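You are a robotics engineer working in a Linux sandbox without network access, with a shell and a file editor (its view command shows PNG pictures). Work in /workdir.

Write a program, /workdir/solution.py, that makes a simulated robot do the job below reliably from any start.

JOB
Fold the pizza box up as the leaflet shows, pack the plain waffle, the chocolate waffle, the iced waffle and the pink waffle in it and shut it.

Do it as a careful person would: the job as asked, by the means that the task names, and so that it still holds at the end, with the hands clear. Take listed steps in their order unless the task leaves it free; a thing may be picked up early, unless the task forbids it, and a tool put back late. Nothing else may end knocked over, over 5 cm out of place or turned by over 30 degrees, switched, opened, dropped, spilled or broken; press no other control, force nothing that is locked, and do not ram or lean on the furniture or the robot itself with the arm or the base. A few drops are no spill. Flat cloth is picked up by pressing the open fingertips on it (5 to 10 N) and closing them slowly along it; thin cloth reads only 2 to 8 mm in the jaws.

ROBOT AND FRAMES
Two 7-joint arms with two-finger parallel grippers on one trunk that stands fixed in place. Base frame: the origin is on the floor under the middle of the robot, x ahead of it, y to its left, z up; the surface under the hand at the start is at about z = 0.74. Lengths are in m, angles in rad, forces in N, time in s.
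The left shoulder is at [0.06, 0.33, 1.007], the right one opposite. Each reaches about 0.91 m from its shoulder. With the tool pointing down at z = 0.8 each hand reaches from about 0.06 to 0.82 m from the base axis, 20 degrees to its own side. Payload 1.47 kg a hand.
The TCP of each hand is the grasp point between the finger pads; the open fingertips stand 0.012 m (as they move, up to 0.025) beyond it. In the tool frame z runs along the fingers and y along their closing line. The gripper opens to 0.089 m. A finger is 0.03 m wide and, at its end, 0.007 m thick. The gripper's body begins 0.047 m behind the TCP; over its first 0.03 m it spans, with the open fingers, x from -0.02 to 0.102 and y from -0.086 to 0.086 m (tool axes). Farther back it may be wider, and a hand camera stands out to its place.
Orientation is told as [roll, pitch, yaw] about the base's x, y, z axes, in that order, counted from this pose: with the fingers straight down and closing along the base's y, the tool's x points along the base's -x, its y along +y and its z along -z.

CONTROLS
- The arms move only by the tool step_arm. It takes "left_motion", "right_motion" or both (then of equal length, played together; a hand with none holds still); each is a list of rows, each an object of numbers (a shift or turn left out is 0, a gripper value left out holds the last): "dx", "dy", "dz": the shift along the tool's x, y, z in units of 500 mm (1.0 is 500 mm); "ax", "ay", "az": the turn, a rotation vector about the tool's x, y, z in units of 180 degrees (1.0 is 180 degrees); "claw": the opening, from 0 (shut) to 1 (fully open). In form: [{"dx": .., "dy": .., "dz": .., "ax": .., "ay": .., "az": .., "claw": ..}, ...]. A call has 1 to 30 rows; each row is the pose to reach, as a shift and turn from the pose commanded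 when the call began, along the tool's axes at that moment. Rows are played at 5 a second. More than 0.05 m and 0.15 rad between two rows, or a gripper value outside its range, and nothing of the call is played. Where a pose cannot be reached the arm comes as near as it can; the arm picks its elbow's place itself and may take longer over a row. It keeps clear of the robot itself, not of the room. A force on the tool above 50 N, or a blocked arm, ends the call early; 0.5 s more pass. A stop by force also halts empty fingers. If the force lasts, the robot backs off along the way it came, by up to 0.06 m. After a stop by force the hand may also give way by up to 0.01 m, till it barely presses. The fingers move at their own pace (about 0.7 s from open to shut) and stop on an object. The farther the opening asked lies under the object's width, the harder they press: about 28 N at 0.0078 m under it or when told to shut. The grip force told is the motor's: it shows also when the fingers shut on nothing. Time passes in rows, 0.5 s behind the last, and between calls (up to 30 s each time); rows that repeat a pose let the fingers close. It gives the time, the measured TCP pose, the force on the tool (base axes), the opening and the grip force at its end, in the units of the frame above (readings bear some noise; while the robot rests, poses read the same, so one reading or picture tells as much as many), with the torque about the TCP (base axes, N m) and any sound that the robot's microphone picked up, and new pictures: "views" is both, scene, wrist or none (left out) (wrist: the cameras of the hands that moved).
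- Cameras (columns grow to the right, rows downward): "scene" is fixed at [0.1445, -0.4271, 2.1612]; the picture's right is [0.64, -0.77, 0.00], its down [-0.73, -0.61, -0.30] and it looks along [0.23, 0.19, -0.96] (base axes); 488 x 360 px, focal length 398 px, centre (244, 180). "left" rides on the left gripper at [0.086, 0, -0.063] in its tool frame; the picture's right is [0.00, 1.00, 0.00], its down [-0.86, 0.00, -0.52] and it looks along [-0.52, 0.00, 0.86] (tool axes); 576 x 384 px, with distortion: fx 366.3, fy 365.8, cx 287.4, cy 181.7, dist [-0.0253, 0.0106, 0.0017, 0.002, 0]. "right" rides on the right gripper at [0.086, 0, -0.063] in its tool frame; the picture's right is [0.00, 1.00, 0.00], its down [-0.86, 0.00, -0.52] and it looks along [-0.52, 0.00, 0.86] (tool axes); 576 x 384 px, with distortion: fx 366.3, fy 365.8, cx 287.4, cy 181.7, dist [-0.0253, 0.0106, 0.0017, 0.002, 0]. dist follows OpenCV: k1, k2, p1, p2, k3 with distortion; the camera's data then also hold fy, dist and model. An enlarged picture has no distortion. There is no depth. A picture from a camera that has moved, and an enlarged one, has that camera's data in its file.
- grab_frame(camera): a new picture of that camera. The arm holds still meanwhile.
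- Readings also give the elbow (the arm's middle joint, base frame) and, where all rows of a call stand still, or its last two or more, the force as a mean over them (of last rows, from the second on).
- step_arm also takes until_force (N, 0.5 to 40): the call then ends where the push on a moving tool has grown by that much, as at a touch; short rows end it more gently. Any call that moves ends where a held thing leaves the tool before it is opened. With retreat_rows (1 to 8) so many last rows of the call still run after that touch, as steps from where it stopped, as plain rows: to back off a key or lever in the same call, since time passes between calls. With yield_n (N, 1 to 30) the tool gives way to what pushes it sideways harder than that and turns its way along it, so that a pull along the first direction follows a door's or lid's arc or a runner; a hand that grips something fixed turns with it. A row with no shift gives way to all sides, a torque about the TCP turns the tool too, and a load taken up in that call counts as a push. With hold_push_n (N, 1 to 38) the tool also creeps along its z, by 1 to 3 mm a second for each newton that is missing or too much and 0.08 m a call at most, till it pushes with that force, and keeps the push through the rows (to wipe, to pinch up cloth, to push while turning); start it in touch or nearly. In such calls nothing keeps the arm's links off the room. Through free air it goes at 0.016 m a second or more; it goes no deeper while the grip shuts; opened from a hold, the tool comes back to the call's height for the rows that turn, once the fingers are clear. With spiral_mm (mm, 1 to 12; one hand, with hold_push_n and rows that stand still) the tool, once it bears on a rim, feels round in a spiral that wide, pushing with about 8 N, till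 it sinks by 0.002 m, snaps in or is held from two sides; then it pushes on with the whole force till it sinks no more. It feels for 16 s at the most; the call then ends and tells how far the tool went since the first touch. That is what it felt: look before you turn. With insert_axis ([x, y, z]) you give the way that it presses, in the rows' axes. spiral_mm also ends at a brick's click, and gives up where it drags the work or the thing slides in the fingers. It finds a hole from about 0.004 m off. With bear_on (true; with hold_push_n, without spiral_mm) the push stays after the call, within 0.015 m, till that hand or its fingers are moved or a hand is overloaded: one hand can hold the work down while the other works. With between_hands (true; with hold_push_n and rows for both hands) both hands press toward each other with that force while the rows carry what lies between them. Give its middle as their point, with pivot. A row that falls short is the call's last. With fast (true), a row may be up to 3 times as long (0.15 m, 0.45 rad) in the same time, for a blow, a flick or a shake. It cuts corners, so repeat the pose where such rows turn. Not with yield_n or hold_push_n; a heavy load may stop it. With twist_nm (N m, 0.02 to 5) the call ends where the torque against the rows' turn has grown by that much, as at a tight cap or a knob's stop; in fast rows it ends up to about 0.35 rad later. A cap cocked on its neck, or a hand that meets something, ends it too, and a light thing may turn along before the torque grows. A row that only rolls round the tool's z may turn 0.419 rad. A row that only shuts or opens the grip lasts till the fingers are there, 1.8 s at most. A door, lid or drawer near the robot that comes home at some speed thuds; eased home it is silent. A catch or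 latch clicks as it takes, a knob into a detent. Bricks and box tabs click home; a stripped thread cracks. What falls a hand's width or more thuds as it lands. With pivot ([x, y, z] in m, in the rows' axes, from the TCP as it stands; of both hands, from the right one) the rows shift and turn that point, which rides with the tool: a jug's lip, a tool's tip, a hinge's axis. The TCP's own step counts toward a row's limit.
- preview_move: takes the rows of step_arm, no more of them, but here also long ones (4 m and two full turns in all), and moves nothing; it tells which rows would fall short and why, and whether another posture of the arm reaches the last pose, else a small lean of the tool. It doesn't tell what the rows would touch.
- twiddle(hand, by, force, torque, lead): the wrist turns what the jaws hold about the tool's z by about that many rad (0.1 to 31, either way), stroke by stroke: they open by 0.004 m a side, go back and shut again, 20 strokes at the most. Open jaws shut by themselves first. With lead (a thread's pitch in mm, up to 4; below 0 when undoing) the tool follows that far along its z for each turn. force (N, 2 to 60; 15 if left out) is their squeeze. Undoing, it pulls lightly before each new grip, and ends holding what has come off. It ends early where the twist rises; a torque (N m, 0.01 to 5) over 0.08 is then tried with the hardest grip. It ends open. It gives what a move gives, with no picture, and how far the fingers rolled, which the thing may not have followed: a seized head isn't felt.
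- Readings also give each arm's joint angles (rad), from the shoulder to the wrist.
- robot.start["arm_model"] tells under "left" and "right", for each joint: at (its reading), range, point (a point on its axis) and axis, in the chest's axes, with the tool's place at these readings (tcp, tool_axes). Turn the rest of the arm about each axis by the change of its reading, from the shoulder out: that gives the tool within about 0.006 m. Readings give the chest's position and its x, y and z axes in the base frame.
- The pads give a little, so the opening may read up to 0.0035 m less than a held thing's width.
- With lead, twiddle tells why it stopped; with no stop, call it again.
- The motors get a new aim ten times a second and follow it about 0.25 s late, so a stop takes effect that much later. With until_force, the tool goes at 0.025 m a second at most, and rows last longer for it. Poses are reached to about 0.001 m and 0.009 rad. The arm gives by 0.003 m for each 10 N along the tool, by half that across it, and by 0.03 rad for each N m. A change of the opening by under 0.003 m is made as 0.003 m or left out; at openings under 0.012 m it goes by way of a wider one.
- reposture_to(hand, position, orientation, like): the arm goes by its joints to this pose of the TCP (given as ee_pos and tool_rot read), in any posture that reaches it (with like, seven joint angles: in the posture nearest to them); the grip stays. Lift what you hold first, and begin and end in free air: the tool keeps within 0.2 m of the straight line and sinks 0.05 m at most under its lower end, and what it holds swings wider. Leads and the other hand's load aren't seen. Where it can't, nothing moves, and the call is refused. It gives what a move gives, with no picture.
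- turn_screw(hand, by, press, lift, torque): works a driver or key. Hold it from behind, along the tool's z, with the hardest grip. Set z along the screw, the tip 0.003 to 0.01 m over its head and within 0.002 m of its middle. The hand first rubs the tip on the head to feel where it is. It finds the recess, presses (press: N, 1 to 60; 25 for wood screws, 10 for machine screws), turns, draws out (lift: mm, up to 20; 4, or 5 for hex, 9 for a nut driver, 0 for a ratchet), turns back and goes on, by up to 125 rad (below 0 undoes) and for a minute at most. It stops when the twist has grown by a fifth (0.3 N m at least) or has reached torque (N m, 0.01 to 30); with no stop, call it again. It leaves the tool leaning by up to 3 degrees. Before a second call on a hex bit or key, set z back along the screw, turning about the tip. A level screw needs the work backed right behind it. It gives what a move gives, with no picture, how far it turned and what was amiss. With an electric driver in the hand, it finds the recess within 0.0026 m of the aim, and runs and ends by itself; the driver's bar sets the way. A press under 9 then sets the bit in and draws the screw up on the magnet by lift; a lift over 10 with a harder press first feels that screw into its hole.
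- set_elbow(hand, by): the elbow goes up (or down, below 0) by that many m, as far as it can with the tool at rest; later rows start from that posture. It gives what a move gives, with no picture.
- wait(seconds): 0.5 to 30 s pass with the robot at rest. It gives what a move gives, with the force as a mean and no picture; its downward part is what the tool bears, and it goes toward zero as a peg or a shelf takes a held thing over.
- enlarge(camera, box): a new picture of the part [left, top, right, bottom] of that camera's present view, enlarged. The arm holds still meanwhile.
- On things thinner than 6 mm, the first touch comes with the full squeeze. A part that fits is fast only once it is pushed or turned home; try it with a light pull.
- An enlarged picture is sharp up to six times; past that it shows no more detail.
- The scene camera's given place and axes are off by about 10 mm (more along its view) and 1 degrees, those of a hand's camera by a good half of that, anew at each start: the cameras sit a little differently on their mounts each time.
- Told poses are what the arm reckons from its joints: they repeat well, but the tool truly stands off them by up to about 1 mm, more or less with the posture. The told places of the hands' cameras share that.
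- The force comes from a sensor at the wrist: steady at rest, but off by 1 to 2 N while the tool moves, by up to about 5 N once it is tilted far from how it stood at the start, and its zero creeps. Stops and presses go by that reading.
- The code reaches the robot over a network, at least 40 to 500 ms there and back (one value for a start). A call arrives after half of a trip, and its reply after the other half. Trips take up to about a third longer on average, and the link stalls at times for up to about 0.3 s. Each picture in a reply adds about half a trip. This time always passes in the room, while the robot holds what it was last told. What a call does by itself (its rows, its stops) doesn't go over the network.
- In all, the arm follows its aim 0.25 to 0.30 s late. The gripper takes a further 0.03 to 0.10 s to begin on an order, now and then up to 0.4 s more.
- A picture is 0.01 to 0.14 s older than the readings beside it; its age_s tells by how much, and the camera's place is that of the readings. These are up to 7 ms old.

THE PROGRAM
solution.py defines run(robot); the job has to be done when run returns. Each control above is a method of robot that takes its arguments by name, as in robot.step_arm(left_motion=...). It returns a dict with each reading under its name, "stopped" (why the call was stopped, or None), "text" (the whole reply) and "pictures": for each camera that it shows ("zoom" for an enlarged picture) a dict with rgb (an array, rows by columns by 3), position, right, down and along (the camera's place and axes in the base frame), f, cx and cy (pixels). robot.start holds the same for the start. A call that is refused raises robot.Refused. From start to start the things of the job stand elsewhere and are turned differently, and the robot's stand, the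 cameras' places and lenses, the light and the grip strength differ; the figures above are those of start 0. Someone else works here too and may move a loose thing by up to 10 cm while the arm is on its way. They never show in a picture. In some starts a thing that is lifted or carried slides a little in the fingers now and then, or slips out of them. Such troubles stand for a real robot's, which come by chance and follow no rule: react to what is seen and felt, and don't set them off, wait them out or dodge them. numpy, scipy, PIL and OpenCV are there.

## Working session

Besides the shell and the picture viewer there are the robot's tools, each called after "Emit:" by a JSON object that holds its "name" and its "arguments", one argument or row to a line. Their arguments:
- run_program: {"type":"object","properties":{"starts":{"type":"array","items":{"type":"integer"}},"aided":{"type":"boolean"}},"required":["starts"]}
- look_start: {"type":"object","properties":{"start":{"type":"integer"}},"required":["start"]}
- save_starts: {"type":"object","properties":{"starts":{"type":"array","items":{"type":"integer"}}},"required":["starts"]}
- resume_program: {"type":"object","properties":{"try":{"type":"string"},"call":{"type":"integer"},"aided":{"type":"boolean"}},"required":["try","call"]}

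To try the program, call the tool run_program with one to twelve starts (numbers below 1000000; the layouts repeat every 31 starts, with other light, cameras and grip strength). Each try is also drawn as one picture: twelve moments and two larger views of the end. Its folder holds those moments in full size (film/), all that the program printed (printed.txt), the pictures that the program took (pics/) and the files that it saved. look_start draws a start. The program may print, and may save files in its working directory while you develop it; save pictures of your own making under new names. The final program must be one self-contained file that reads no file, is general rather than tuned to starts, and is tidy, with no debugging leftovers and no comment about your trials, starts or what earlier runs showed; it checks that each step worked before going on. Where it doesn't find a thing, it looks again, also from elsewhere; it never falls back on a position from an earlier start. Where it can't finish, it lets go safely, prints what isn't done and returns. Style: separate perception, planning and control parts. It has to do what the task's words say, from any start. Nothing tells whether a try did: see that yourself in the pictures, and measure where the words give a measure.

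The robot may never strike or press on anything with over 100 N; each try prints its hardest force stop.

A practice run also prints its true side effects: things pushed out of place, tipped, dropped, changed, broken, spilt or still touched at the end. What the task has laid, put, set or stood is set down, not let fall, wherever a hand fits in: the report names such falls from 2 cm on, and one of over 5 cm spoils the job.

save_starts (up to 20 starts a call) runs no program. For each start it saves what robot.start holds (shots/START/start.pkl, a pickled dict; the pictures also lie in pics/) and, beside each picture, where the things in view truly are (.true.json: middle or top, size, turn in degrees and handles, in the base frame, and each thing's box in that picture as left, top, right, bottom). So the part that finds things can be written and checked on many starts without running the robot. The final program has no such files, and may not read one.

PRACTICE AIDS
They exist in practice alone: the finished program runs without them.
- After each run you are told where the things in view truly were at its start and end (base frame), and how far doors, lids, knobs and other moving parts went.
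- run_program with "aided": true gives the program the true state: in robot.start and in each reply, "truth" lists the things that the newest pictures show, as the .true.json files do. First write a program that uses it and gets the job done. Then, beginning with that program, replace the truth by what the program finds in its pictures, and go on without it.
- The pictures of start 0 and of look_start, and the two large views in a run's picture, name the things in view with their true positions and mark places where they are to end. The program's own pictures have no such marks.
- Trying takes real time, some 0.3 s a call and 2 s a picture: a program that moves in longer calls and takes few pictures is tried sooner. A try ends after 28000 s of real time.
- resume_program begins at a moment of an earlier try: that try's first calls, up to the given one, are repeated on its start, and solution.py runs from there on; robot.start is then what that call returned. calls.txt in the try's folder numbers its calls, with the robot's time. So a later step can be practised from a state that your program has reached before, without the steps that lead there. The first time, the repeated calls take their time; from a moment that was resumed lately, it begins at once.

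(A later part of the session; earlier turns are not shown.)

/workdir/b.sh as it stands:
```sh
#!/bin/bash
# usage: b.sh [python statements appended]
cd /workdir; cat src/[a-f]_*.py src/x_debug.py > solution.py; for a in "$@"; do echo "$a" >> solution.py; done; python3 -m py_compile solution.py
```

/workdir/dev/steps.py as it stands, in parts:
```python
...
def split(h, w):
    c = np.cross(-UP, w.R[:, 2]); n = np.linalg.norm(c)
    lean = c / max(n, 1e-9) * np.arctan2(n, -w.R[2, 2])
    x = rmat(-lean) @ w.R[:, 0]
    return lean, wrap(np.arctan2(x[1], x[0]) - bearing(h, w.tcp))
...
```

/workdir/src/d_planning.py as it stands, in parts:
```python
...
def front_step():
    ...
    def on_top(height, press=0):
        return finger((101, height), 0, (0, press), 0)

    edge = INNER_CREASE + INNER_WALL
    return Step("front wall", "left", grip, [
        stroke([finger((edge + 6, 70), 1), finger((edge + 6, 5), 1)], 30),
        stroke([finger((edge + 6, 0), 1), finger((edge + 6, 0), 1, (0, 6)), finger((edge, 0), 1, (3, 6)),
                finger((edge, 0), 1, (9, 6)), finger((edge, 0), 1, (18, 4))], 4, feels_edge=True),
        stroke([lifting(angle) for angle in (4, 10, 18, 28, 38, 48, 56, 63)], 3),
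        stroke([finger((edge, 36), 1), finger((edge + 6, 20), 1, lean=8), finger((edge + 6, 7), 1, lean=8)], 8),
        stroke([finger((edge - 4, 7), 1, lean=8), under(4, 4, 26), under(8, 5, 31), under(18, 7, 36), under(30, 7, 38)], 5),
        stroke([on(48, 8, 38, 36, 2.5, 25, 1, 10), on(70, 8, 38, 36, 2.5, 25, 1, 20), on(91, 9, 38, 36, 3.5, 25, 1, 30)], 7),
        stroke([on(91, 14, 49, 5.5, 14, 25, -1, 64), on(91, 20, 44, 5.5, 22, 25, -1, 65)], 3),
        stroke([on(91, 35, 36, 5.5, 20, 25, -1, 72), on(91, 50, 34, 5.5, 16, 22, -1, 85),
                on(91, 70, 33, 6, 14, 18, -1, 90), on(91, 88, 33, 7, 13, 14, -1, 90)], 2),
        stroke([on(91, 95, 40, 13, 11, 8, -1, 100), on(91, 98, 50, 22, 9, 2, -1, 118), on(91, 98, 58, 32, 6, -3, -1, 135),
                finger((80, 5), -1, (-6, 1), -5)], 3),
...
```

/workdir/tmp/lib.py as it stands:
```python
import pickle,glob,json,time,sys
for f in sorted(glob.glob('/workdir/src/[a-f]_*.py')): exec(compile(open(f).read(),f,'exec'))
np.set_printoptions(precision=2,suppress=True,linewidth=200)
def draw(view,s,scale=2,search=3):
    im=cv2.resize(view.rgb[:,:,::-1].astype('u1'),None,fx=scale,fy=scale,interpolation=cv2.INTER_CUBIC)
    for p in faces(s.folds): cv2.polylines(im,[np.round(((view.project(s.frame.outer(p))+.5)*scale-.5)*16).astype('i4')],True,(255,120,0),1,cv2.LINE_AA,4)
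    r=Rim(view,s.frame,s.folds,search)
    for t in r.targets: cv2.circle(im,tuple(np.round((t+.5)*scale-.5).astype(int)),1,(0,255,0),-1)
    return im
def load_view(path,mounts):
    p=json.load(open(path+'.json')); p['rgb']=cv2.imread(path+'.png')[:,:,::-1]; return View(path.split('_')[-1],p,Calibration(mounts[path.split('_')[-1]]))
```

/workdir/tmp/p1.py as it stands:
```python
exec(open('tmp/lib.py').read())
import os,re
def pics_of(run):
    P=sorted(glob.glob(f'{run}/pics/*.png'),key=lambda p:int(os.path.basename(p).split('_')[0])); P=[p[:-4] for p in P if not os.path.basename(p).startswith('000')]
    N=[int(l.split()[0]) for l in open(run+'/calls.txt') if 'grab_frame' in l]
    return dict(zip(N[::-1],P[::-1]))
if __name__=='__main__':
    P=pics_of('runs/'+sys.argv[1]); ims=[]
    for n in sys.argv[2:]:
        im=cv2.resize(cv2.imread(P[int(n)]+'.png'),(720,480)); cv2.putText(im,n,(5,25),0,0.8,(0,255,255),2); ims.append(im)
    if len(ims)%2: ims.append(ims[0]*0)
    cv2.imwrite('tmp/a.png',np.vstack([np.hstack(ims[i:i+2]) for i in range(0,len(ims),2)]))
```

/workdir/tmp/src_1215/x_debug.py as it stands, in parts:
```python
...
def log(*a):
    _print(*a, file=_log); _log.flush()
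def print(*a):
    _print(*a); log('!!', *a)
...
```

```bash
cd /workdir; for s in 1151 1154; do echo "=== $s"; awk '/^== 2 /{p=1} p' runs/096_start$s/log.txt | head -48 | cut -c1-165; done
```

```text
=== 1151
== 2 call 105 t=249 fF=-40 nF=-40 fB=-40 nB=-40
  #107 fit left [ 437.4 -161.2   -7.3] agr 0.70 err [ 0.7 -2.2 -0.3]
  #111 press right 22 -> 20.0 dz -0.4 [-1.7 -0.1 23. ]
  #112 fit left [ 437.4 -161.3   -7.4] agr 0.71 err [ 0.7 -2.2 -0.4]
  play near front ear form 0 margin [34.9]
  #123 fit left [ 437.4 -161.1   -7.5] agr 0.77 err [ 0.7 -2.1 -0.5]
  took near front ear True | fB=-40 nB=-40
== 3 call 123 t=290 fB=-40 nB=-40
  #125 fit left [ 437.4 -161.2   -7.3] agr 0.68 err [ 0.7 -2.1 -0.3]
  #129 press right 22 -> 20.0 dz -0.8 [-1.8  0.3 22.8]
  #130 fit left [ 437.4 -161.2   -7.4] agr 0.72 err [ 0.7 -2.1 -0.4]
  play far front ear form 0 margin [14.6]
  #141 fit left [ 436.6 -160.8   -7.4] agr 0.76 err [-0.1 -1.8 -0.4]
  took far front ear True | fB=-40 nB=-40
== 4 call 141 t=328 fB=-40 nB=-40
  #143 fit left [ 437.5 -161.3   -7.3] agr 0.70 err [ 0.7 -2.2 -0.3]
  #147 press right 31 -> 28.1 dz -0.8 [-2.3  0.4 32.4]
  #148 fit left [ 437.6 -161.4   -7.3] agr 0.75 err [ 0.8 -2.3 -0.3]
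  play front wall form 0 margin [29.7]
    #151 [-0. 18.  4.] [-1. 19.  5.] [ -3. -12.  32.] [-0.9  2.3  0.3] fB=-40 nB=-40
    edge 1.8
    #152 [ 0. 14. 13.] [-0. 12. 13.] [ -1. -10.  31.] [-0.9  2.3  0.3] fB=-40 nB=-40 WT=16 IW=47
    #154 [ 0.  2. -2.] [ 0.  3. -0.] [-1. -1. 30.] [-0.9  2.3  0.3] fB=-40 nB=-40 FW=28 WT=14 IW=35
    #155 [-0.  3.  2.] [2. 2. 2.] [-1. -1. 30.] [-0.9  2.3  0.3] fB=-40 nB=-40 WT=15 IW=38
    #156 [-0.  9. 20.] [ 1.  6. 17.] [-1. -6. 30.] [-0.9  2.3  0.3] fF=98 nF=98 fB=-40 nB=-40 WT=27 IW=42
    #157 [ 0.  0. 13.] [ 2. -0.  9.] [-1. -0. 30.] [-0.9  2.3  0.3] fB=-40 nB=-40 IW=36
    #158 [ 0. -6.  1.] [ 0. -3.  3.] [-2.  3. 32.] [-0.9  2.3  0.3] fB=-40 nB=-40 WT=97 IW=62
   #159 note: stopped in row 9 (right hand): the force on the tool passed its limit at 50 N (the readings are from after the stop); the commanded pose is now the mea
!! trying again: a move was stopped in row 9 (right hand): the force on the tool passed its limit at 50 N (the readings are from after the stop); the commanded pose 
  #165 fit right [ 440.5 -141.8   -7.4] agr 0.73 err [ 0.8 -1.7 -0.4]
  #167 fit left [ 440.7 -141.    -7.3] agr 0.53 err [ 0.9 -0.9 -0.3]
  #171 press right 31 -> 26.2 dz -0.5 [-3.4 -0.3 32.2]
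  #172 fit left [ 440.7 -141.2   -7.2] agr 0.60 err [ 0.8 -1.1 -0.2]
  play front wall form 0 margin [20.3]
    #175 [ 0. 18.  4.] [0. 1. 0.] [ -4. -12.  34.] [-1.   2.1  0.2] fB=-40 nB=-40 FW=50 WT=55 IW=37
    edge 0.0
    #176 [ 0. 14. 13.] [1. 1. 0.] [-2. -8. 32.] [0.  2.2 0.2] fB=-40 nB=-40 FW=50 WT=55 IW=37
    #178 [-0.  2. -2.] [1. 1. 0.] [-1.  1. 31.] [0.  2.2 0.2] fB=-40 nB=-40 FW=50 WT=55 IW=37
    #179 [0. 3. 2.] [1. 1. 1.] [-1. -0. 31.] [0.  2.2 0.2] fB=-40 nB=-40 FW=53 WT=57 IW=38
    #180 [-0.  9. 20.] [4. 1. 5.] [-2. -4. 32.] [0.  2.2 0.2] fB=-40 nB=-40 FW=57 WT=70 IW=46
    #181 [ 0.  0. 13.] [-8.  7. 21.] [-1.  1. 30.] [0.  2.2 0.2] fB=-40 nB=-40 FW=59 WT=63 IW=57
   #182 note: stopped in row 13 (left hand): the force on the tool passed its limit at 53 N (the readings are from after the stop); the commanded pose is now the mea
!! trying again: a move was stopped in row 13 (left hand): the force on the tool passed its limit at 53 N (the readings are from after the stop); the commanded pose 
  #188 fit right [ 442.  -141.4   -7.3] agr 0.64 err [ 0.2 -1.3 -0.3]
  slide [ 442.  -141.4   -7.3] [ 533. -200.    0.] pinch near
  #198 fit right [ 532.2 -200.4   -0.3] agr 0.64 err [ 0.2 -1.4 -0.3]
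  #200 fit left [ 532.  -200.9   -0.3] agr 0.55 err [-0.  -1.9 -0.3]
  #204 press right 31 -> 30.0 dz -0.8 [-1.5  0.2 32.2]
=== 1154
== 2 call 85 t=197 fF=-40 nF=-39 fB=-40 nB=-39
  #87 fit left [469.4 -18.4  13.9] agr 0.57 err [ 1.8  1.2 -0.1]
  #91 press right 22 -> 24.2 dz 0.3 [ 0.9  1.1 22. ]
  #92 fit left [469.5 -18.2  13.9] agr 0.63 err [ 1.   1.6 -0.1]
  play near front ear form 0 margin [29.]
  #103 fit left [469.5 -18.2  13.7] agr 0.61 err [ 0.9  1.6 -0.3]
  took near front ear True | fB=-40 nB=-39
== 3 call 103 t=234 fB=-40 nB=-39
  #105 fit left [469.8 -18.2  13.8] agr 0.56 err [ 1.3  1.6 -0.2]
  #109 press right 22 -> 22.8 dz -0.1 [ 0.1  0.1 21.3]
  #110 fit left [469.9 -18.2  13.8] agr 0.60 err [ 1.3  1.5 -0.2]
  play far front ear form 0 margin [29.]
  #121 fit left [469.3 -18.2  13.7] agr 0.68 err [ 0.7  1.7 -0.3]
  took far front ear True | fB=-40 nB=-39
== 4 call 121 t=269 fB=-40 nB=-39
  #123 fit left [469.9 -18.5  13.8] agr 0.63 err [ 1.2  1.2 -0.2]
  #127 press right 31 -> 29.6 dz -0.2 [-1.5 -0.3 29.7]
  #128 fit left [469.7 -18.4  13.8] agr 0.71 err [ 1.   1.4 -0.2]
  play front wall form 0 margin [29.]
    #131 [-0. 18.  4.] [-2. 16.  4.] [ -3. -12.  30.] [-1.  -1.4  0.2] fB=-40 nB=-39
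    edge -1.6
    #132 [-0. 14. 13.] [-2. 10. 14.] [-2. -9. 30.] [-1.  -1.4  0.2] fB=-40 nB=-39 WT=9 IW=61
    #134 [ 0.  2. -2.] [-2.  3. -1.] [-1. -1. 29.] [-1.  -1.4  0.2] fB=-40 nB=-39 FW=26 WT=9 IW=47
    #135 [0. 3. 2.] [-1.  2.  2.] [-1. -2. 29.] [-1.  -1.4  0.2] fB=-40 nB=-39 FW=84 WT=10 IW=49
    #136 [ 0.  9. 20.] [ 1.  2. 13.] [-2. -6. 30.] [-1.  -1.4  0.2] fB=-40 nB=-39 WT=15 IW=64
    #137 [ 0.  0. 13.] [-1. -0.  7.] [-2.  0. 29.] [-1.  -1.4  0.2] fB=-40 nB=-39 WT=15 IW=114
    #138 [ 0. -6.  1.] [-1. -3.  2.] [-2.  4. 29.] [-1.  -1.4  0.2] fB=-40 nB=-39 WT=15 IW=133
    #139 [  0. -22.  -6.] [ -0. -20.  -3.] [ 0. 13. 22.] [0.4 8.6 0.2] fB=-40 nB=-39 WT=26 IW=133
    #141 [ 0.  0. 32.] [ 0. -0.  0.] [-1. -1. 29.] [-0.6  8.8  0.2] fB=-40 nB=-39 FW=46 WT=10 IW=77
   #147 jump
  #149 fit left [468.1  -7.9  13.8] agr 0.40 err [ 1.6  1.8 -0.2]
  took front wall False | fB=-40 nB=-39 FW=46 IW=77
  #151 fit left [468.6  -7.7  13.6] agr 0.42 err [ 2.1  1.9 -0.4]
  #155 press right 31 -> 30.5 dz -0.2 [-0.4  0.3 30.8]
  #156 fit left [467.5  -6.8  13.7] agr 0.49 err [ 1.3  3.  -0.3]
  play front wall form 0 margin [29.]
    #159 [ 0. 18.  4.] [ 0.  0. -0.] [ -1. -11.  32.] [-1.3 -3.   0.3] fB=-40 nB=-39 FW=46 WT=10 IW=77
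    edge 0.0
    #160 [ 0. 14. 13.] [-0.  0. -0.] [-1. -9. 32.] [-1.  -2.1  0.3] fB=-40 nB=-39 FW=46 WT=10 IW=77
    #162 [ 0.  2. -2.] [-1.  1.  0.] [-0. -0. 30.] [-1.  -2.1  0.3] fB=-40 nB=-39 FW=46 WT=10 IW=77
    #163 [-0.  3.  2.] [-1.  1.  1.] [ 1. -1. 30.] [-1.  -2.1  0.3] fB=-40 nB=-39 FW=54 WT=10 IW=82
    #164 [-0.  9. 20.] [1. 1. 4.] [ 1. -5. 30.] [-1.  -2.1  0.3] fB=-40 nB=-39 FW=57 WT=13 IW=105
    #165 [ 0.  0. 13.] [-8.  7. 19.] [-0.  1. 30.] [-1.  -2.1  0.3] fB=-40 nB=-39 FW=58 WT=14 IW=108
   #166 note: stopped in row 10 (left hand): the force on the tool passed its limit at 53 N (the readings are from after the stop); the commanded pose is now the mea
!! trying again: a move was stopped in row 10 (left hand): the force on the tool passed its limit at 53 N (the readings are from after the stop); the commanded pose 
  #172 fit right [469.1  -9.7  13.7] agr 0.58 err [ 0.9 -1.  -0.3]
  slide [469.1  -9.7  13.7] [517.   0.   7.] pinch near
  #182 fit right [517.3   1.2   6.9] agr 0.64 err [ 0.3  0.1 -0.1]
```

```bash
cd /workdir; awk '/^== 1 /{p=1} p' runs/096_start1173/log.txt | head -64 | cut -c1-165
```

```text
== 1 call 68 t=159 nF=-40 nB=-40
  slide [ 551.7 -255.9   15.9] [ 505. -260.   -7.] pinch near
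  #78 fit right [ 504.5 -260.2   -6.8] agr 0.82 err [ 0.5 -0.2  0.2]
  #80 fit right [ 504.7 -259.9   -6.8] agr 0.77 err [0.6 0.2 0.2]
  #84 press left 28 -> 26.6 dz -1.4 [-1.1  0.9 27.9]
  #85 fit right [ 504.7 -259.7   -6.8] agr 0.66 err [0.6 0.4 0.2]
  play far side form 0 margin [16.2]
    #88 [20. -0.  4.] [19. -0.  4.] [-14.   1.  28.] [-0.6 -0.4 -0.2] nF=-40 nB=-40
    edge -0.5
    #89 [19.  0.  9.] [17. -1.  8.] [-13.   1.  27.] [-0.6 -0.4 -0.2] fS=46 nF=-40 nB=-40
    #93 [ 6.  0. 25.] [ 5. -2. 25.] [-3. -1. 26.] [-0.6 -0.4 -0.2] fS=162 fF=-79 nF=-40 fB=-79 nB=-40
   #99 jump
  #101 fit right [ 504.4 -260.2   -6.9] agr 0.64 err [ 0.5 -0.2  0.1]
  took far side True | fF=-40 nF=-40 fB=-40 nB=-40
== 2 call 101 t=246 fF=-40 nF=-40 fB=-40 nB=-40
  #103 fit left [ 505.3 -260.6   -7. ] agr 0.71 err [ 1.4 -0.4 -0. ]
  #107 press right 22 -> 22.3 dz 0.0 [-0.2  0.6 22.4]
  #108 fit left [ 505.5 -260.6   -7. ] agr 0.74 err [ 1.5 -0.4 -0. ]
  play near front ear form 0 margin [29.9]
  #119 fit left [ 503.6 -279.9   -2.9] agr 0.41 err [2.5 2.2 0.1]
  took near front ear True | nS=94 fF=-40 fB=-40 nB=-40
== 3 call 119 t=286 nS=94 fF=-40 fB=-40 nB=-40
  slide [ 503.6 -279.9   -2.9] [ 489. -240.   28.] pinch near
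   #122 jump
  #132 fit right [ 489.9 -241.9   28.1] agr 0.67 err [ 0.8 -0.3  0.1]
   #133 note: left hand out of reach, approached as far as the arm can: row 19 (row 19: the arm would meet the other arm; short by 0.03 m and 0.052 rad)
   #134 note: left hand out of reach, approached as far as the arm can: row 2 (row 2: the arm would meet the other arm; short by 0.029 m and 0.052 rad)
   #136 note: left hand out of reach, approached as far as the arm can: row 19 (row 19: the arm would meet the other arm; short by 0.03 m and 0.052 rad)
   #137 note: left hand out of reach, approached as far as the arm can: row 2 (row 2: the arm would meet the other arm; short by 0.03 m and 0.052 rad)
  #138 fit left [ 490.5 -242.2   28. ] agr 0.64 err [ 1.2 -0.9 -0. ]
  #142 press right 22 -> 19.6 dz -0.1 [-0.7  0.7 20.4]
  #143 fit left [ 490.5 -242.3   28. ] agr 0.65 err [ 1.2 -1.  -0. ]
  play far front ear form 0 margin [15.2]
   #153 note: left hand out of reach, approached as far as the arm can: row 7 (row 7: the arm would meet the other arm; short by 0.009 m and 0.017 rad)
   #154 note: left hand out of reach, approached as far as the arm can: row 2 (row 2: the arm would meet the other arm; short by 0.009 m and 0.017 rad)
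  #155 fit left [ 490.5 -242.4   27.9] agr 0.57 err [ 1.1 -1.1 -0.1]
  took far front ear True | nF=55 fB=-40 nB=-40
== 4 call 155 t=374 nF=55 fB=-40 nB=-40
   #156 note: left hand out of reach, approached as far as the arm can: row 2 (row 2: the arm would meet the other arm; short by 0.016 m and 0.07 rad)
   #157 note: left hand out of reach, approached as far as the arm can: row 4 (row 4: the arm is stretched; short by 0.01 m and 0.0 rad)
   #157 note: stopped in row 4 (left hand): the arm was blocked (arm near the other arm); the commanded pose is now the measured one
!! trying again: a move was stopped in row 4 (left hand): the arm was blocked (arm near the other arm); the commanded pose is now the measured one
  #162 fit right [ 489.7 -242.6   28.1] agr 0.71 err [ 0.3 -0.9  0.1]
   #163 note: left hand out of reach, approached as far as the arm can: row 19 (row 19: the arm would meet the other arm; short by 0.016 m and 0.035 rad)
   #164 note: left hand out of reach, approached as far as the arm can: row 2 (row 2: the arm would meet the other arm; short by 0.017 m and 0.035 rad)
   #166 note: left hand out of reach, approached as far as the arm can: row 19 (row 19: the arm would meet the other arm; short by 0.016 m and 0.035 rad)
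   #167 note: left hand out of reach, approached as far as the arm can: row 2 (row 2: the arm would meet the other arm; short by 0.016 m and 0.035 rad)
  #168 fit left [ 490.1 -242.7   28. ] agr 0.69 err [ 0.7 -1.1  0. ]
  #172 press right 31 -> 29.2 dz -0.2 [-1.3  0.6 31.8]
  #173 fit left [ 490.4 -242.4   28. ] agr 0.59 err [ 1.1 -1.  -0. ]
  play front wall form 0 margin [17.]
    #176 [-0. 18.  4.] [-0. 18.  4.] [  0. -11.  30.] [-0.2  0.5  0. ] nF=55 fB=-40 nB=-40
    edge 0.0
    #177 [-0. 14. 13.] [ 1.  9. 10.] [-1. -9. 30.] [-0.2  0.5  0. ] nF=55 fB=-40 nB=-40 WT=14 IW=52
    #179 [-0.  2. -2.] [-0.  0. -0.] [-1.  0. 32.] [-0.2  0.5  0. ] nS=82 nF=55 fB=-40 nB=-40 IW=23
    #180 [-0.  3.  2.] [ 0.  0. -0.] [ 0. -1. 30.] [-0.2  0.5  0. ] nS=82 nF=55 fB=-40 nB=-40 IW=23
    #181 [ 0.  9. 20.] [-0.  0. -0.] [-0. -5. 30.] [-0.2  0.5  0. ] nS=82 nF=55 fB=-40 nB=-40 IW=23
    #182 [-0.  0. 13.] [-0.  0. -0.] [-1.  1. 32.] [-0.2  0.5  0. ] nS=82 nF=55 fB=-40 nB=-40 IW=23
    #183 [-0. -6.  1.] [-0. -0.  1.] [-0.  4. 30.] [-0.2  0.5  0. ] nS=82 nF=55 fB=-40 nB=-40 IW=23
    #184 [ -0. -22.  -6.] [-0. -1.  2.] [-0.  9. 22.] [-0.7 -2.6  0. ] nS=82 nF=55 fB=-40 nB=-40 IW=23
    #186 [ 0.  0. 32.] [-0.  0. -0.] [ 1. -4. 27.] [-0.7 -2.6  0. ] nS=82 nF=55 fB=-40 nB=-40 IW=23
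   #190 note: left hand out of reach, approached as far as the arm can: row 17 (row 17: the arm would meet the other arm; short by 0.019 m and 0.0 rad)
   #191 note: left hand out of reach, approached as far as the arm can: row 1 (row 1: the arm would meet the other arm; short by 0.02 m and 0.0 rad)
  #192 fit left [ 491.7 -244.1   28. ] agr 0.48 err [ 1.  -1.8 -0. ]
```

```bash
cd /workdir; python3 tmp/p1.py 096_start1173 108 119 138 155; cp tmp/a.png tmp/b.png; python3 - <<'E'
import cv2
a=cv2.imread('/workdir/tmp/b.png'); cv2.imwrite('/workdir/tmp/b.png',cv2.resize(a,None,fx=0.8,fy=0.8,interpolation=cv2.INTER_AREA))
E
awk '$1>=108 && $1<=118' runs/096_start1173/joints.txt | cut -c1-230; echo; awk '$1>=156 && $1<=161' runs/096_start1151/joints.txt | cut -c1-230
```

```text
109 step_arm 263 | [364, -130, 837] [1.4, 0.5, -0.5, 1.9, 0.3, 0.9, 0.7] gap 0.0 sq 22.4 F [0, 0, 0] | [496, -336, 765] [0.1, 0.3, -0.3, 2.3, 0.9, 0.8, -0.8] gap 0.0 sq 20.7 F [0, 1, 22]
110 step_arm 264 | [363, -130, 788] [1.4, 0.6, -0.4, 1.9, 0.3, 0.8, 0.6] gap 0.0 sq 22.4 F [0, 0, 0] | [496, -336, 765] [0.1, 0.3, -0.3, 2.3, 0.9, 0.8, -0.8] gap 0.0 sq 20.9 F [0, 0, 23]
111 step_arm 271 | [441, -172, 784] [1.2, 0.8, -0.4, 1.5, 0.4, 1.0, 0.6] gap 0.0 sq 22.6 F [2, 14, 0] | [495, -346, 765] [0.1, 0.3, -0.3, 2.3, 0.9, 0.8, -0.8] gap 0.0 sq 20.9 F [-3, -13, 22]
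112 step_arm 275 | [436, -120, 837] [1.3, 0.6, -0.5, 1.7, 0.3, 0.9, 0.6] gap 0.0 sq 22.7 F [0, 0, 0] | [495, -343, 765] [0.1, 0.3, -0.3, 2.3, 0.9, 0.8, -0.8] gap 0.0 sq 20.5 F [-1, -9, 22]
113 step_arm 276 | [372, -173, 796] [1.4, 0.7, -0.4, 1.7, 0.3, 0.9, 0.7] gap 0.0 sq 23.0 F [0, 0, 0] | [495, -343, 765] [0.1, 0.3, -0.3, 2.3, 0.9, 0.8, -0.8] gap 0.0 sq 21.2 F [-2, -8, 23]
114 step_arm 279 | [394, -175, 796] [1.3, 0.7, -0.4, 1.6, 0.4, 0.9, 0.6] gap 0.0 sq 21.7 F [-11, 8, 5] | [498, -341, 765] [0.1, 0.3, -0.3, 2.3, 0.9, 0.8, -0.8] gap 0.0 sq 21.3 F [5, -6, 19]
115 step_arm 280 | [373, -173, 836] [1.4, 0.6, -0.5, 1.7, 0.3, 1.0, 0.7] gap 0.0 sq 22.3 F [0, 0, 0] | [498, -341, 765] [0.1, 0.3, -0.3, 2.3, 0.9, 0.8, -0.8] gap 0.0 sq 21.0 F [5, -6, 20]
116 step_arm 282 | [373, -173, 836] [1.4, 0.6, -0.5, 1.7, 0.3, 1.0, 0.7] gap 0.0 sq 22.9 F [0, 0, 0] | [496, -336, 772] [0.1, 0.3, -0.3, 2.3, 0.9, 0.8, -0.8] gap 0.0 sq 21.1 F [0, 0, 0]
117 step_arm 284 | [373, -173, 836] [1.4, 0.6, -0.5, 1.7, 0.3, 1.0, 0.7] gap 0.0 sq 22.4 F [0, 0, 0] | [496, -336, 843] [0.1, 0.1, -0.3, 2.3, 0.7, 0.9, -0.6] gap 0.0 sq 21.0 F [0, 0, 0]
118 step_arm 286 | [488, -122, 1026] [1.5, 0.2, -0.7, 1.8, -0.1, 0.7, 0.8] gap 0.0 sq 22.8 F [0, 0, 0] | [496, -336, 843] [0.1, 0.1, -0.3, 2.3, 0.7, 0.9, -0.6] gap 0.0 sq 21.3 F [0, 0, 0]

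156 step_arm 371 | [448, -66, 827] [0.2, 0.4, 0.6, 2.1, 0.4, 0.5, -1.3] gap 0.0 sq 21.6 F [2, 6, 17] | [427, -240, 763] [0.4, 0.2, -0.4, 2.6, 1.2, 0.7, -1.0] gap 0.0 sq 22.5 F [-2, -6, 30]
157 step_arm 374 | [447, -76, 812] [0.4, 0.5, 0.4, 2.0, 0.1, 0.6, -1.0] gap 0.0 sq 21.8 F [2, 0, 9] | [427, -240, 763] [0.4, 0.2, -0.4, 2.6, 1.2, 0.8, -1.0] gap 0.0 sq 23.4 F [-1, 0, 30]
158 step_arm 379 | [446, -94, 769] [0.7, 0.7, 0.2, 1.7, -0.2, 0.9, -0.7] gap 0.0 sq 21.9 F [0, -3, 3] | [427, -240, 763] [0.4, 0.2, -0.4, 2.6, 1.2, 0.8, -0.9] gap 0.0 sq 22.7 F [-1, 3, 32]
159 step_arm 382 | [447, -89, 769] [0.7, 0.6, 0.2, 1.7, -0.2, 0.9, -0.7] gap 0.0 sq 22.8 F [0, 0, 2] | [427, -240, 765] [0.4, 0.2, -0.4, 2.6, 1.2, 0.8, -1.0] gap 0.0 sq 23.0 F [0, 0, 2]
160 step_arm 385 | [448, -89, 851] [0.7, 0.5, 0.2, 1.7, -0.2, 1.0, -0.7] gap 30.0 sq 0.1 F [0, 0, 0] | [427, -240, 764] [0.4, 0.2, -0.4, 2.5, 1.2, 0.8, -1.0] gap 0.0 sq 22.1 F [-1, 1, 5]
161 step_arm 388 | [447, -88, 851] [0.7, 0.5, 0.2, 1.7, -0.2, 1.0, -0.7] gap 30.0 sq 0.1 F [0, 0, 0] | [427, -240, 845] [0.4, -0.1, -0.4, 2.6, 0.9, 0.8, -0.6] gap 30.0 sq 0.0 F [-1, 0, 1]
```

View /workdir/tmp/b.png

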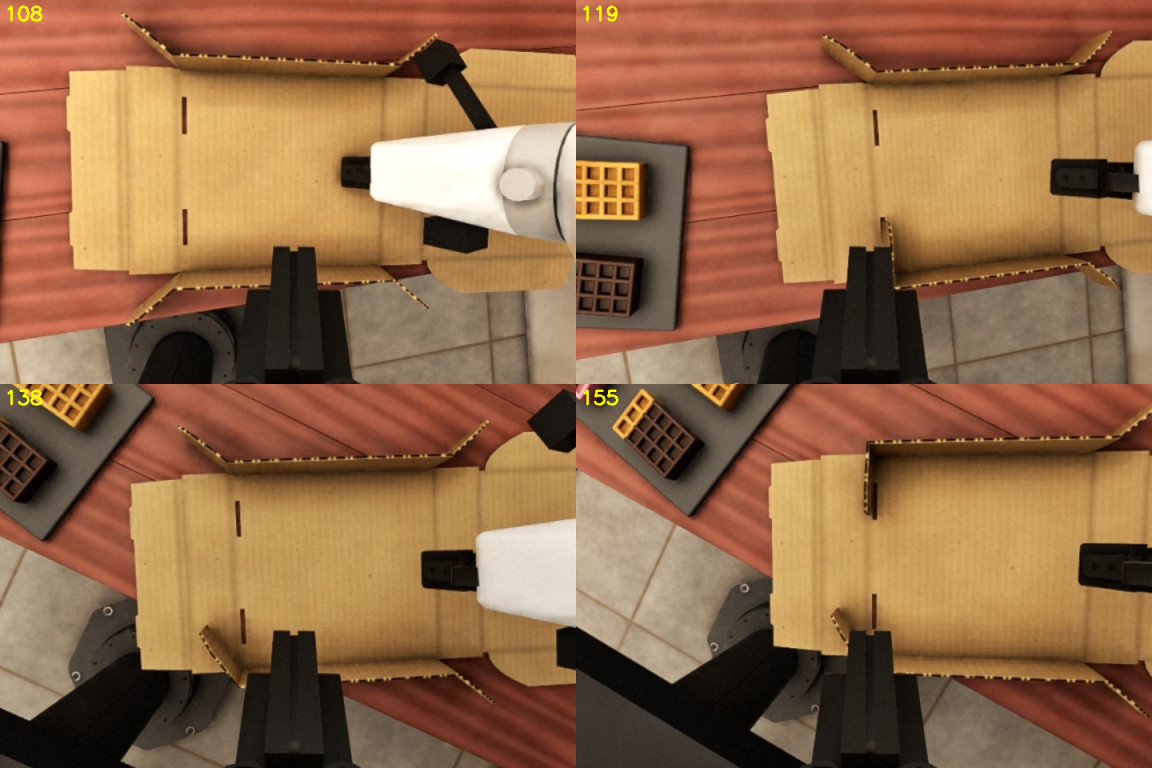

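```bash
cd /workdir; cat > tmp/fw.py <<'E'
import re,glob,sys,numpy as np
for f in sorted(sum((glob.glob(f'runs/{b}*_start*/log.txt') for b in sys.argv[1:]),[])):
    L=open(f).read().splitlines(); I=[i for i,l in enumerate(L) if l.startswith('  play front wall')]
    if not I: continue
    out=[]
    for l in L[I[0]+1:I[0]+13]:
        if l.startswith('    edge'): out.append('e%+.1f'%float(l.split()[-1])); continue
        if not l.startswith('    #'): continue
        g=[np.array(x.split(),float) for x in re.findall(r'\[([^\]]*)\]',l)]
        a=lambda k:(re.search(k+r'=(-?\d+)',l) or [0,'.'])[1]
        if not out: out.append('v%+.1f'%g[3][1] if len(g)>3 else ''); continue
        out.append(f"{a('FW')}/{a('WT')}/{a('IW')}:{g[1][1]:.0f},{g[1][2]:.0f}".ljust(16 if len(out)!=3 else 14))
    print(f[5:8],f[14:18],' '.join(out[:9]))
E
python3 tmp/fw.py 085 086 096
```

```text
085 1086 v-1.0 e-2.5 ./12/56:9,10     27/10/44:2,-1  ./10/45:2,2      ./19/54:3,15     ./69/52:-1,10    ./96/59:-2,2     ./72/108:-12,0  
085 1098 v-1.3 e-1.9 ./13/54:9,10     28/10/41:2,-0  ./11/42:1,2      ./20/49:5,17     ./74/45:0,13     ./96/62:-1,4     ./72/108:-15,-2 
085 1100 v+0.5 e-0.7 ./14/50:10,12    27/13/39:2,-0  ./13/40:1,2      ./27/45:5,17     ./71/41:1,16     ./97/61:-1,4     ./73/108:-15,-2 
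085 1102 v-1.8 e-3.1 ./10/57:10,13    27/10/44:4,-1  ./10/46:2,2      ./28/52:5,15     ./80/49:0,8      ./96/61:-0,4     ./72/108:-15,-2 
085 1103 v+1.1 e+0.4 ./16/50:4,2      29/12/39:2,-1  ./11/38:1,2      ./28/46:6,16     ./64/41:5,19     ./97/60:-2,3     ./72/108:-13,-1 
085 1104 v-0.9 e-1.1 ./12/56:10,12    28/10/43:2,-1  ./11/45:1,2      ./25/51:3,16     ./80/47:-2,10    ./97/60:-1,3     ./72/108:-13,-2 
085 1105 v-0.1 e-0.5 ./13/54:10,12    27/11/42:2,-0  ./12/44:2,3      ./26/49:6,18     ./85/44:-1,9     ./96/61:-1,4     ./72/108:-15,-2 
085 1107 v+1.2 e-0.2 ./10/58:10,14    26/10/45:2,-1  ./11/47:1,2      ./28/56:1,14     ./80/51:-2,8     ./96/62:-1,5     ./72/108:-15,-0 
085 1108 v-3.0 e-4.3 ./10/57:9,11     28/9/44:3,-1   ./10/46:2,1      ./23/55:3,14     ./79/51:-1,8     ./96/60:-1,3     ./72/108:-13,-1 
085 1111 v-0.6 e-2.2 ./12/53:9,10     28/10/41:3,-1  ./11/44:2,1      ./22/50:6,16     ././43:-1,8      ./96/61:-1,4     ./72/108:-14,-1 
085 1112 v+1.1 e+0.1 ./16/48:9,10     28/13/37:2,-1  ./13/39:1,2      ./21/44:7,16     ./66/38:4,17     ./97/61:-2,2     ./73/108:-13,-1 
085 1115 v+1.6 e-0.6 ./11/58:9,12     27/10/44:2,-0  ./10/46:1,2      ./33/52:3,15     ./82/50:-1,8     ./96/61:-1,5     ./72/108:-15,-2 
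086 1119 v+0.6 e-0.3 ./15/51:8,9      28/12/39:3,-1  ./12/40:1,2      ./19/46:7,17     ./70/40:2,16     ./97/61:-2,3     ./72/108:-16,-3 
086 1121 v-0.4 e-0.7 ./10/59:9,13     26/10/46:1,-1  ./10/48:1,1      ./24/59:0,13     ./68/58:-2,9     ./95/64:-3,2     ./72/108:-18,-3 
086 1122 v+0.4 e-0.9 2/20/42:5,2      29/16/32:2,-1  ./17/34:1,2      ./29/38:6,16     ./78/35:1,14     ./97/60:-2,2     ./72/108:-14,-0 
086 1124 v-1.0 e-1.7 ./10/59:9,12     26/10/47:2,-1  ./10/47:2,2      ./26/57:2,14     ./71/55:-1,10    ./96/61:-2,3     ./72/108:-15,-3 
086 1125 v-1.6 e-2.4 ./10/60:9,13     26/9/46:2,-1   ./10/48:1,2      ./27/60:1,13     ./62/62:-1,10    ./81/77:-1,3     ./70/110:-18,0  
086 1130 v-3.5 e-4.2 ./11/55:8,10     28/9/44:2,-2   ./9/44:1,1       ./25/51:5,14     ./68/49:-0,12    ./96/61:-3,2     ./72/108:-15,-2 
086 1132 v-1.2 e-2.1 ./10/58:10,13    27/9/44:3,-1   ./10/45:2,1      ./22/53:4,14     ./77/49:-1,9     ./96/61:-1,3     ./72/108:-15,-2 
086 1137 v-0.3 e-1.3 ./10/59:9,13     25/10/47:2,-1  84/11/48:1,2     ./23/59:1,14     ./65/65:-1,8     ./81/79:-1,4     ./70/110:-19,-4 
086 1140 v-0.9 e-1.6 ./9/59:9,14      26/9/46:1,-1   ./10/47:1,2      ./27/58:2,14     ./70/56:-2,10    ./96/62:-3,2     ./72/108:-17,-2 
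086 1141 v+0.1 e-1.1 ./12/54:11,12    26/11/43:4,0   ./12/45:2,2      ./29/50:4,16     ././45:-0,9      ./97/61:-1,4     ./74/107:-14,-1 
086 1144 v+0.1 e-0.8 ./14/52:9,11     28/11/40:2,-1  ./12/41:1,2      ./24/48:6,16     ./66/43:3,17     ./96/61:-2,4     ./72/108:-16,-1 
086 1145 v+0.3 e-1.3 ./12/56:9,11     28/10/42:2,-1  ./10/45:1,1      ./25/51:5,16     ./72/47:-2,10    ./96/61:-1,4     ./72/108:-15,-2 
096 1147 v-1.8 e-1.8 ./15/51:9,10     29/12/39:2,-2  ./12/40:2,1      ./20/48:5,14     ./69/44:1,12     ./97/60:-3,2     ./72/108:-14,-2 
096 1148 v+1.0 e+0.6 ./15/50:10,11    28/13/38:3,-0  ./14/39:2,3      ./22/43:8,18     ./63/34:8,21     ./97/60:-1,3     ./72/108:-15,-2 
096 1149 v-0.2 e-0.3 ./12/55:9,12     27/11/42:2,-1  ./12/44:1,1      ./30/50:4,14     ./83/46:-1,8     ./96/62:-2,2     ./72/108:-17,-2 
096 1151 v+2.3 e+1.8 ./16/47:12,13    28/14/35:3,-0  ./15/38:2,2      ./27/42:6,17     ././36:-0,9      ./97/62:-3,3    
096 1154 v-1.4 e-1.6 ./9/61:10,14     26/9/47:3,-1   84/10/49:2,2     ./15/64:2,13     ./15/114:-0,7    ./15/133:-3,2    ./26/133:-20,-3 
096 1157 v+0.5 e-0.4 ./13/54:11,11    27/12/42:2,-1  ./12/44:2,3      ./22/49:6,18     ./79/44:-1,11    ./96/62:-0,3     ./72/108:-14,-3 
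096 1158 v-1.0 e-2.1 ./12/56:9,12     27/10/43:1,-1  ./11/45:-0,2     ./24/52:0,15     ./79/49:-3,9     ./97/61:-2,2     ./72/108:-15,-2 
096 1159 v-0.6 e-1.0 ./11/56:9,12     28/10/42:2,-1  ./10/45:1,2      ./24/53:0,13     ./73/51:-1,11    ./96/62:-2,3     ./72/108:-17,-2 
096 1162 v-1.1 e-2.2 ./11/58:9,12     26/10/46:1,-1  ./10/47:1,2      ./26/57:2,14     ./76/54:-1,8     ./96/62:-2,3     ./72/108:-17,-4 
096 1164 v-1.3 e-2.8 ./10/59:10,14    26/10/46:2,-2  ./10/47:1,2      ./26/56:2,14     ./73/54:-1,9     ./96/62:-1,3     ./73/108:-15,-2 
096 1173 v+0.5 e+0.0 ./14/52:9,10     ././23:0,-0    ././23:0,-0      ././23:0,-0      ././23:0,-0      ././23:-0,1      ././23:-1,2     
096 1174 v+1.2 e-0.3 ./15/48:10,13    28/13/37:2,0   ./14/40:1,3      ./25/43:6,19     ./66/37:5,20     ./97/62:-2,5     ./72/108:-14,-0 
```

```bash
cd /workdir; sed -i 's/for angle in (4, 10, 18, 28, 38, 48, 56, 63)\], 3)/for angle in (4, 10, 18, 28, 38, 48, 57)], 3)/' src/d_planning.py; grep -c '48, 57)' src/d_planning.py; ./b.sh "RESUME='/workdir/runs/096_start1154/state_4.pkl'; UNTIL=4; Job.ATTEMPTS=1"
```

```text
1
```

Emit:
{"name": "resume_program", "arguments": {
  "try": "096_start1154",
  "call": 121,
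  "aided": true
}}

```text
start 1154: the program ran to its end; ended at 346 s after 28 calls; force stops 0; side effects: none; picture: runs/097_start1154/film.png
truly, at the start (base frame, m): pizza box middle [0.562, -0.055, 0.741], turned 168.0 degrees; plain waffle middle [0.658, 0.388, 0.757], turned 79.0 degrees; pizza box inside top [0.561, -0.057, 0.743], turned 168.0 degrees; chocolate waffle middle [0.638, 0.303, 0.757], turned 74.0 degrees; iced waffle middle [0.537, 0.418, 0.757], turned 72.0 degrees; pink waffle middle [0.516, 0.332, 0.757], turned 78.0 degrees; pizza box right side middle [0.439, -0.028, 0.741], turned to 0.0 degrees (shut 90.0, open 0.0); pizza box right back ear middle [0.411, -0.155, 0.741], turned to 0.0 degrees (shut 90.0, open 0.0); pizza box right front ear middle [0.468, 0.101, 0.741], turned to -0.0 degrees (shut 90.0, open 0.0); pizza box back wall middle [0.534, -0.183, 0.741], turned to -0.0 degrees (shut 90.0, open 0.0); pizza box front wall middle [0.59, 0.072, 0.741], turned to -0.0 degrees (shut 90.0, open 0.0); waffle board middle [0.587, 0.36, 0.744], turned 76.0 degrees; pizza box wall top middle [0.596, 0.099, 0.741], turned to 0.0 degrees (shut 90.0, open 0.0); pizza box right lid wing middle [0.393, -0.284, 0.741], turned to 0.0 degrees (shut 90.0, open 0.0); pizza box inner wall middle [0.602, 0.125, 0.741], turned to 0.0 degrees (shut 90.0, open 0.0); pizza box lid middle [0.507, -0.306, 0.741], turned to 0.0 degrees (shut 90.0, open 0.0)
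truly, at the end (base frame, m): pizza box middle [0.469, -0.019, 0.741], turned -166.0 degrees; plain waffle middle [0.658, 0.388, 0.757], turned 79.0 degrees; pizza box inside top [0.47, -0.021, 0.743], turned -166.0 degrees; chocolate waffle middle [0.638, 0.303, 0.757], turned 74.0 degrees; iced waffle middle [0.537, 0.418, 0.757], turned 72.0 degrees; pink waffle middle [0.516, 0.332, 0.757], turned 78.0 degrees; pizza box back wall middle [0.5, -0.146, 0.742], turned to 0.0 degrees (shut 90.0, open 0.0); pizza box left back ear middle [0.614, -0.112, 0.765], turned to -39.7 degrees (shut 90.0, open 0.0); pizza box left side middle [0.568, 0.005, 0.766], turned to 89.9 degrees (shut 90.0, open 0.0); pizza box right back ear middle [0.383, -0.168, 0.765], turned to -39.2 degrees (shut 90.0, open 0.0); pizza box right side middle [0.37, -0.043, 0.766], turned to 89.7 degrees (shut 90.0, open 0.0); pizza box wall top middle [0.445, 0.081, 0.79], turned to 90.1 degrees (shut 90.0, open 0.0); pizza box inner wall middle [0.446, 0.078, 0.766], turned to 89.1 degrees (shut 90.0, open 0.0); pizza box front wall middle [0.444, 0.084, 0.766], turned to 89.4 degrees (shut 90.0, open 0.0); pizza box lid middle [0.53, -0.268, 0.742], turned to -0.0 degrees (shut 90.0, open 0.0); pizza box left front ear middle [0.515, 0.098, 0.766], turned to 89.6 degrees (shut 90.0, open 0.0)
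truly, parts that move: pizza box right side turns from 90 (shut) to 0 (open) degrees: 0 at the start, 0 to 161.6 on the way, 89.7 at the end; pizza box right back ear turns from 90 (shut) to 0 (open) degrees: 0 at the start, -78.9 to 0 on the way, -39.2 at the end; pizza box right front ear turns from 90 (shut) to 0 (open) degrees: -0 at the start, -78.9 to 164.4 on the way, 89.6 at the end; pizza box back wall turns from 90 (shut) to 0 (open) degrees: -0 at the start, -0 to -0 on the way, 0 at the end; pizza box front wall turns from 90 (shut) to 0 (open) degrees: -0 at the start, -0.1 to 90.8 on the way, 89.4 at the end; pizza box wall top turns from 90 (shut) to 0 (open) degrees: 0 at the start, 0 to 96.3 on the way, 90.1 at the end; pizza box right lid wing turns from 90 (shut) to 0 (open) degrees: 0 at the start, 0 to 0 on the way, 0 at the end; pizza box inner wall turns from 90 (shut) to 0 (open) degrees: 0 at the start, 0 to 108 on the way, 89.1 at the end
```

```bash
cd /workdir; python3 tmp/fw.py 097; tail -4 runs/097*/log.txt | cut -c1-150; ./b.sh "RESUME='/workdir/runs/096_start1151/state_4.pkl'; UNTIL=4; Job.ATTEMPTS=1"
```

```text
097 1154 v-1.7 e-1.9 ./11/52:12,13    28/10/40:3,0   ./10/40:2,2      ./22/49:7,16     ./78/43:-0,11    ./96/63:-3,2     ./72/108:-18,-4 
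   #147 jump
  #149 fit left [470.1 -18.   13.7] agr 0.67 err [ 1.3  0.7 -0.3]
  took front wall True | fB=-40 nB=-39
end 345.8 fB=-40 nB=-39
```

Emit:
{"name": "resume_program", "arguments": {
  "try": "096_start1151",
  "call": 141,
  "aided": true
}}

```text
start 1151: the program ran to its end; ended at 403 s after 25 calls; force stops 0; side effects: none; picture: runs/098_start1151/film.png
truly, at the start (base frame, m): pizza box middle [0.553, -0.24, 0.741], turned 165.0 degrees; plain waffle middle [0.534, 0.178, 0.757], turned -120.0 degrees; pizza box inside top [0.553, -0.242, 0.743], turned 165.0 degrees; chocolate waffle middle [0.582, 0.252, 0.757], turned -125.0 degrees; iced waffle middle [0.639, 0.11, 0.757], turned -127.0 degrees; pink waffle middle [0.687, 0.184, 0.757], turned -121.0 degrees; pizza box right side middle [0.432, -0.209, 0.741], turned to 0.0 degrees (shut 90.0, open 0.0); pizza box right front ear middle [0.465, -0.08, 0.741], turned to -0.0 degrees (shut 90.0, open 0.0); pizza box front wall middle [0.586, -0.114, 0.741], turned to -0.0 degrees (shut 90.0, open 0.0); pizza box wall top middle [0.593, -0.087, 0.741], turned to 0.0 degrees (shut 90.0, open 0.0); pizza box right back ear middle [0.399, -0.335, 0.741], turned to 0.0 degrees (shut 90.0, open 0.0); pizza box inner wall middle [0.6, -0.061, 0.741], turned to 0.0 degrees (shut 90.0, open 0.0); waffle board middle [0.61, 0.181, 0.744], turned -123.0 degrees; pizza box back wall middle [0.52, -0.367, 0.741], turned to -0.0 degrees (shut 90.0, open 0.0); pizza box left side middle [0.675, -0.272, 0.741], turned to 0.0 degrees (shut 90.0, open 0.0); pizza box left front ear middle [0.708, -0.144, 0.741], turned to -0.0 degrees (shut 90.0, open 0.0)
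truly, at the end (base frame, m): pizza box middle [0.438, -0.158, 0.742], turned 173.0 degrees; plain waffle middle [0.534, 0.178, 0.757], turned -120.0 degrees; pizza box inside top [0.438, -0.16, 0.743], turned 173.0 degrees; chocolate waffle middle [0.582, 0.252, 0.757], turned -125.0 degrees; iced waffle middle [0.639, 0.11, 0.757], turned -127.0 degrees; pink waffle middle [0.687, 0.184, 0.757], turned -121.0 degrees; pizza box back wall middle [0.421, -0.288, 0.741], turned to -0.0 degrees (shut 90.0, open 0.0); pizza box left back ear middle [0.54, -0.296, 0.765], turned to -39.9 degrees (shut 90.0, open 0.0); pizza box right back ear middle [0.304, -0.266, 0.765], turned to -39.5 degrees (shut 90.0, open 0.0); pizza box left side middle [0.539, -0.171, 0.766], turned to 89.9 degrees (shut 90.0, open 0.0); pizza box right side middle [0.337, -0.145, 0.766], turned to 90.0 degrees (shut 90.0, open 0.0); pizza box wall top middle [0.451, -0.055, 0.789], turned to 91.3 degrees (shut 90.0, open 0.0); pizza box inner wall middle [0.451, -0.059, 0.766], turned to 87.9 degrees (shut 90.0, open 0.0); pizza box lid middle [0.405, -0.412, 0.741], turned to 0.0 degrees (shut 90.0, open 0.0); pizza box front wall middle [0.452, -0.052, 0.766], turned to 89.4 degrees (shut 90.0, open 0.0); pizza box left lid wing middle [0.519, -0.43, 0.742], turned to 0.0 degrees (shut 90.0, open 0.0)
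truly, parts that move: pizza box right side turns from 90 (shut) to 0 (open) degrees: 0 at the start, 0 to 161.8 on the way, 90 at the end; pizza box right front ear turns from 90 (shut) to 0 (open) degrees: -0 at the start, -78.9 to 166 on the way, 89.6 at the end; pizza box front wall turns from 90 (shut) to 0 (open) degrees: -0 at the start, -0 to 90.7 on the way, 89.4 at the end; pizza box wall top turns from 90 (shut) to 0 (open) degrees: 0 at the start, 0 to 97.1 on the way, 91.3 at the end; pizza box right back ear turns from 90 (shut) to 0 (open) degrees: 0 at the start, -78.9 to 0.1 on the way, -39.5 at the end; pizza box inner wall turns from 90 (shut) to 0 (open) degrees: 0 at the start, 0 to 107.5 on the way, 87.9 at the end; pizza box back wall turns from 90 (shut) to 0 (open) degrees: -0 at the start, -0.2 to -0 on the way, -0 at the end; pizza box left side turns from 90 (shut) to 0 (open) degrees: 0 at the start, 0 to 161.5 on the way, 89.9 at the end
```

```bash
cd /workdir; python3 tmp/fw.py 098; tail -9 runs/098*/log.txt | cut -c1-150; python3 - <<'E'
import pickle,numpy as np
s=pickle.load(open('/workdir/shots/0/start.pkl','rb')); print(np.round(s['arm_model']['right']['range'],2).tolist())
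E
grep -h -B0 '' runs/096_start1151/calls.txt | sed -n 157,160p
```

```text
098 1151 v+2.5 e+1.8 ./16/42:13,12    28/14/35:3,-1  ./14/34:1,3      ./29/40:5,17     ././34:-1,11     ./97/61:-3,5     ./73/108:-16,0  
    #156 [-0.  9. 20.] [ 2.  5. 17.] [-2. -6. 33.] [-0.8  2.5  0.3] fB=-40 nB=-40 WT=29 IW=40
    #157 [-0.  0. 13.] [ 2. -1. 11.] [-2.  1. 32.] [-0.8  2.5  0.3] fB=-40 nB=-40 IW=34
    #158 [ 0. -6.  1.] [-1. -3.  5.] [-2.  4. 32.] [-0.8  2.5  0.3] fB=-40 nB=-40 WT=97 IW=61
    #159 [ -0. -22.  -6.] [ -1. -16.   0.] [-0. 13. 24.] [0.  3.6 0.3] fB=-40 nB=-40 WT=73 IW=108
   #160 note: heard: click, click
    #161 [ 0.  0. 32.] [ 1.  0. 30.] [-1. -1. 32.] [0.  3.6 0.3] fB=-40 nB=-40
  #166 fit left [ 438.6 -159.4   -7.5] agr 0.74 err [ 0.8 -1.4 -0.5]
  took front wall True | fB=-40 nB=-40
end 402.2 fB=-40 nB=-40
[[-3.05, 3.05], [-2.02, 2.06], [-3.05, 3.05], [-0.05, 3.16], [-3.05, 3.05], [-1.66, 3.11], [-3.05, 3.05]]
157 374.0 s step_arm
158 379.1 s step_arm
159 381.5 s step_arm
160 384.6 s step_arm
```

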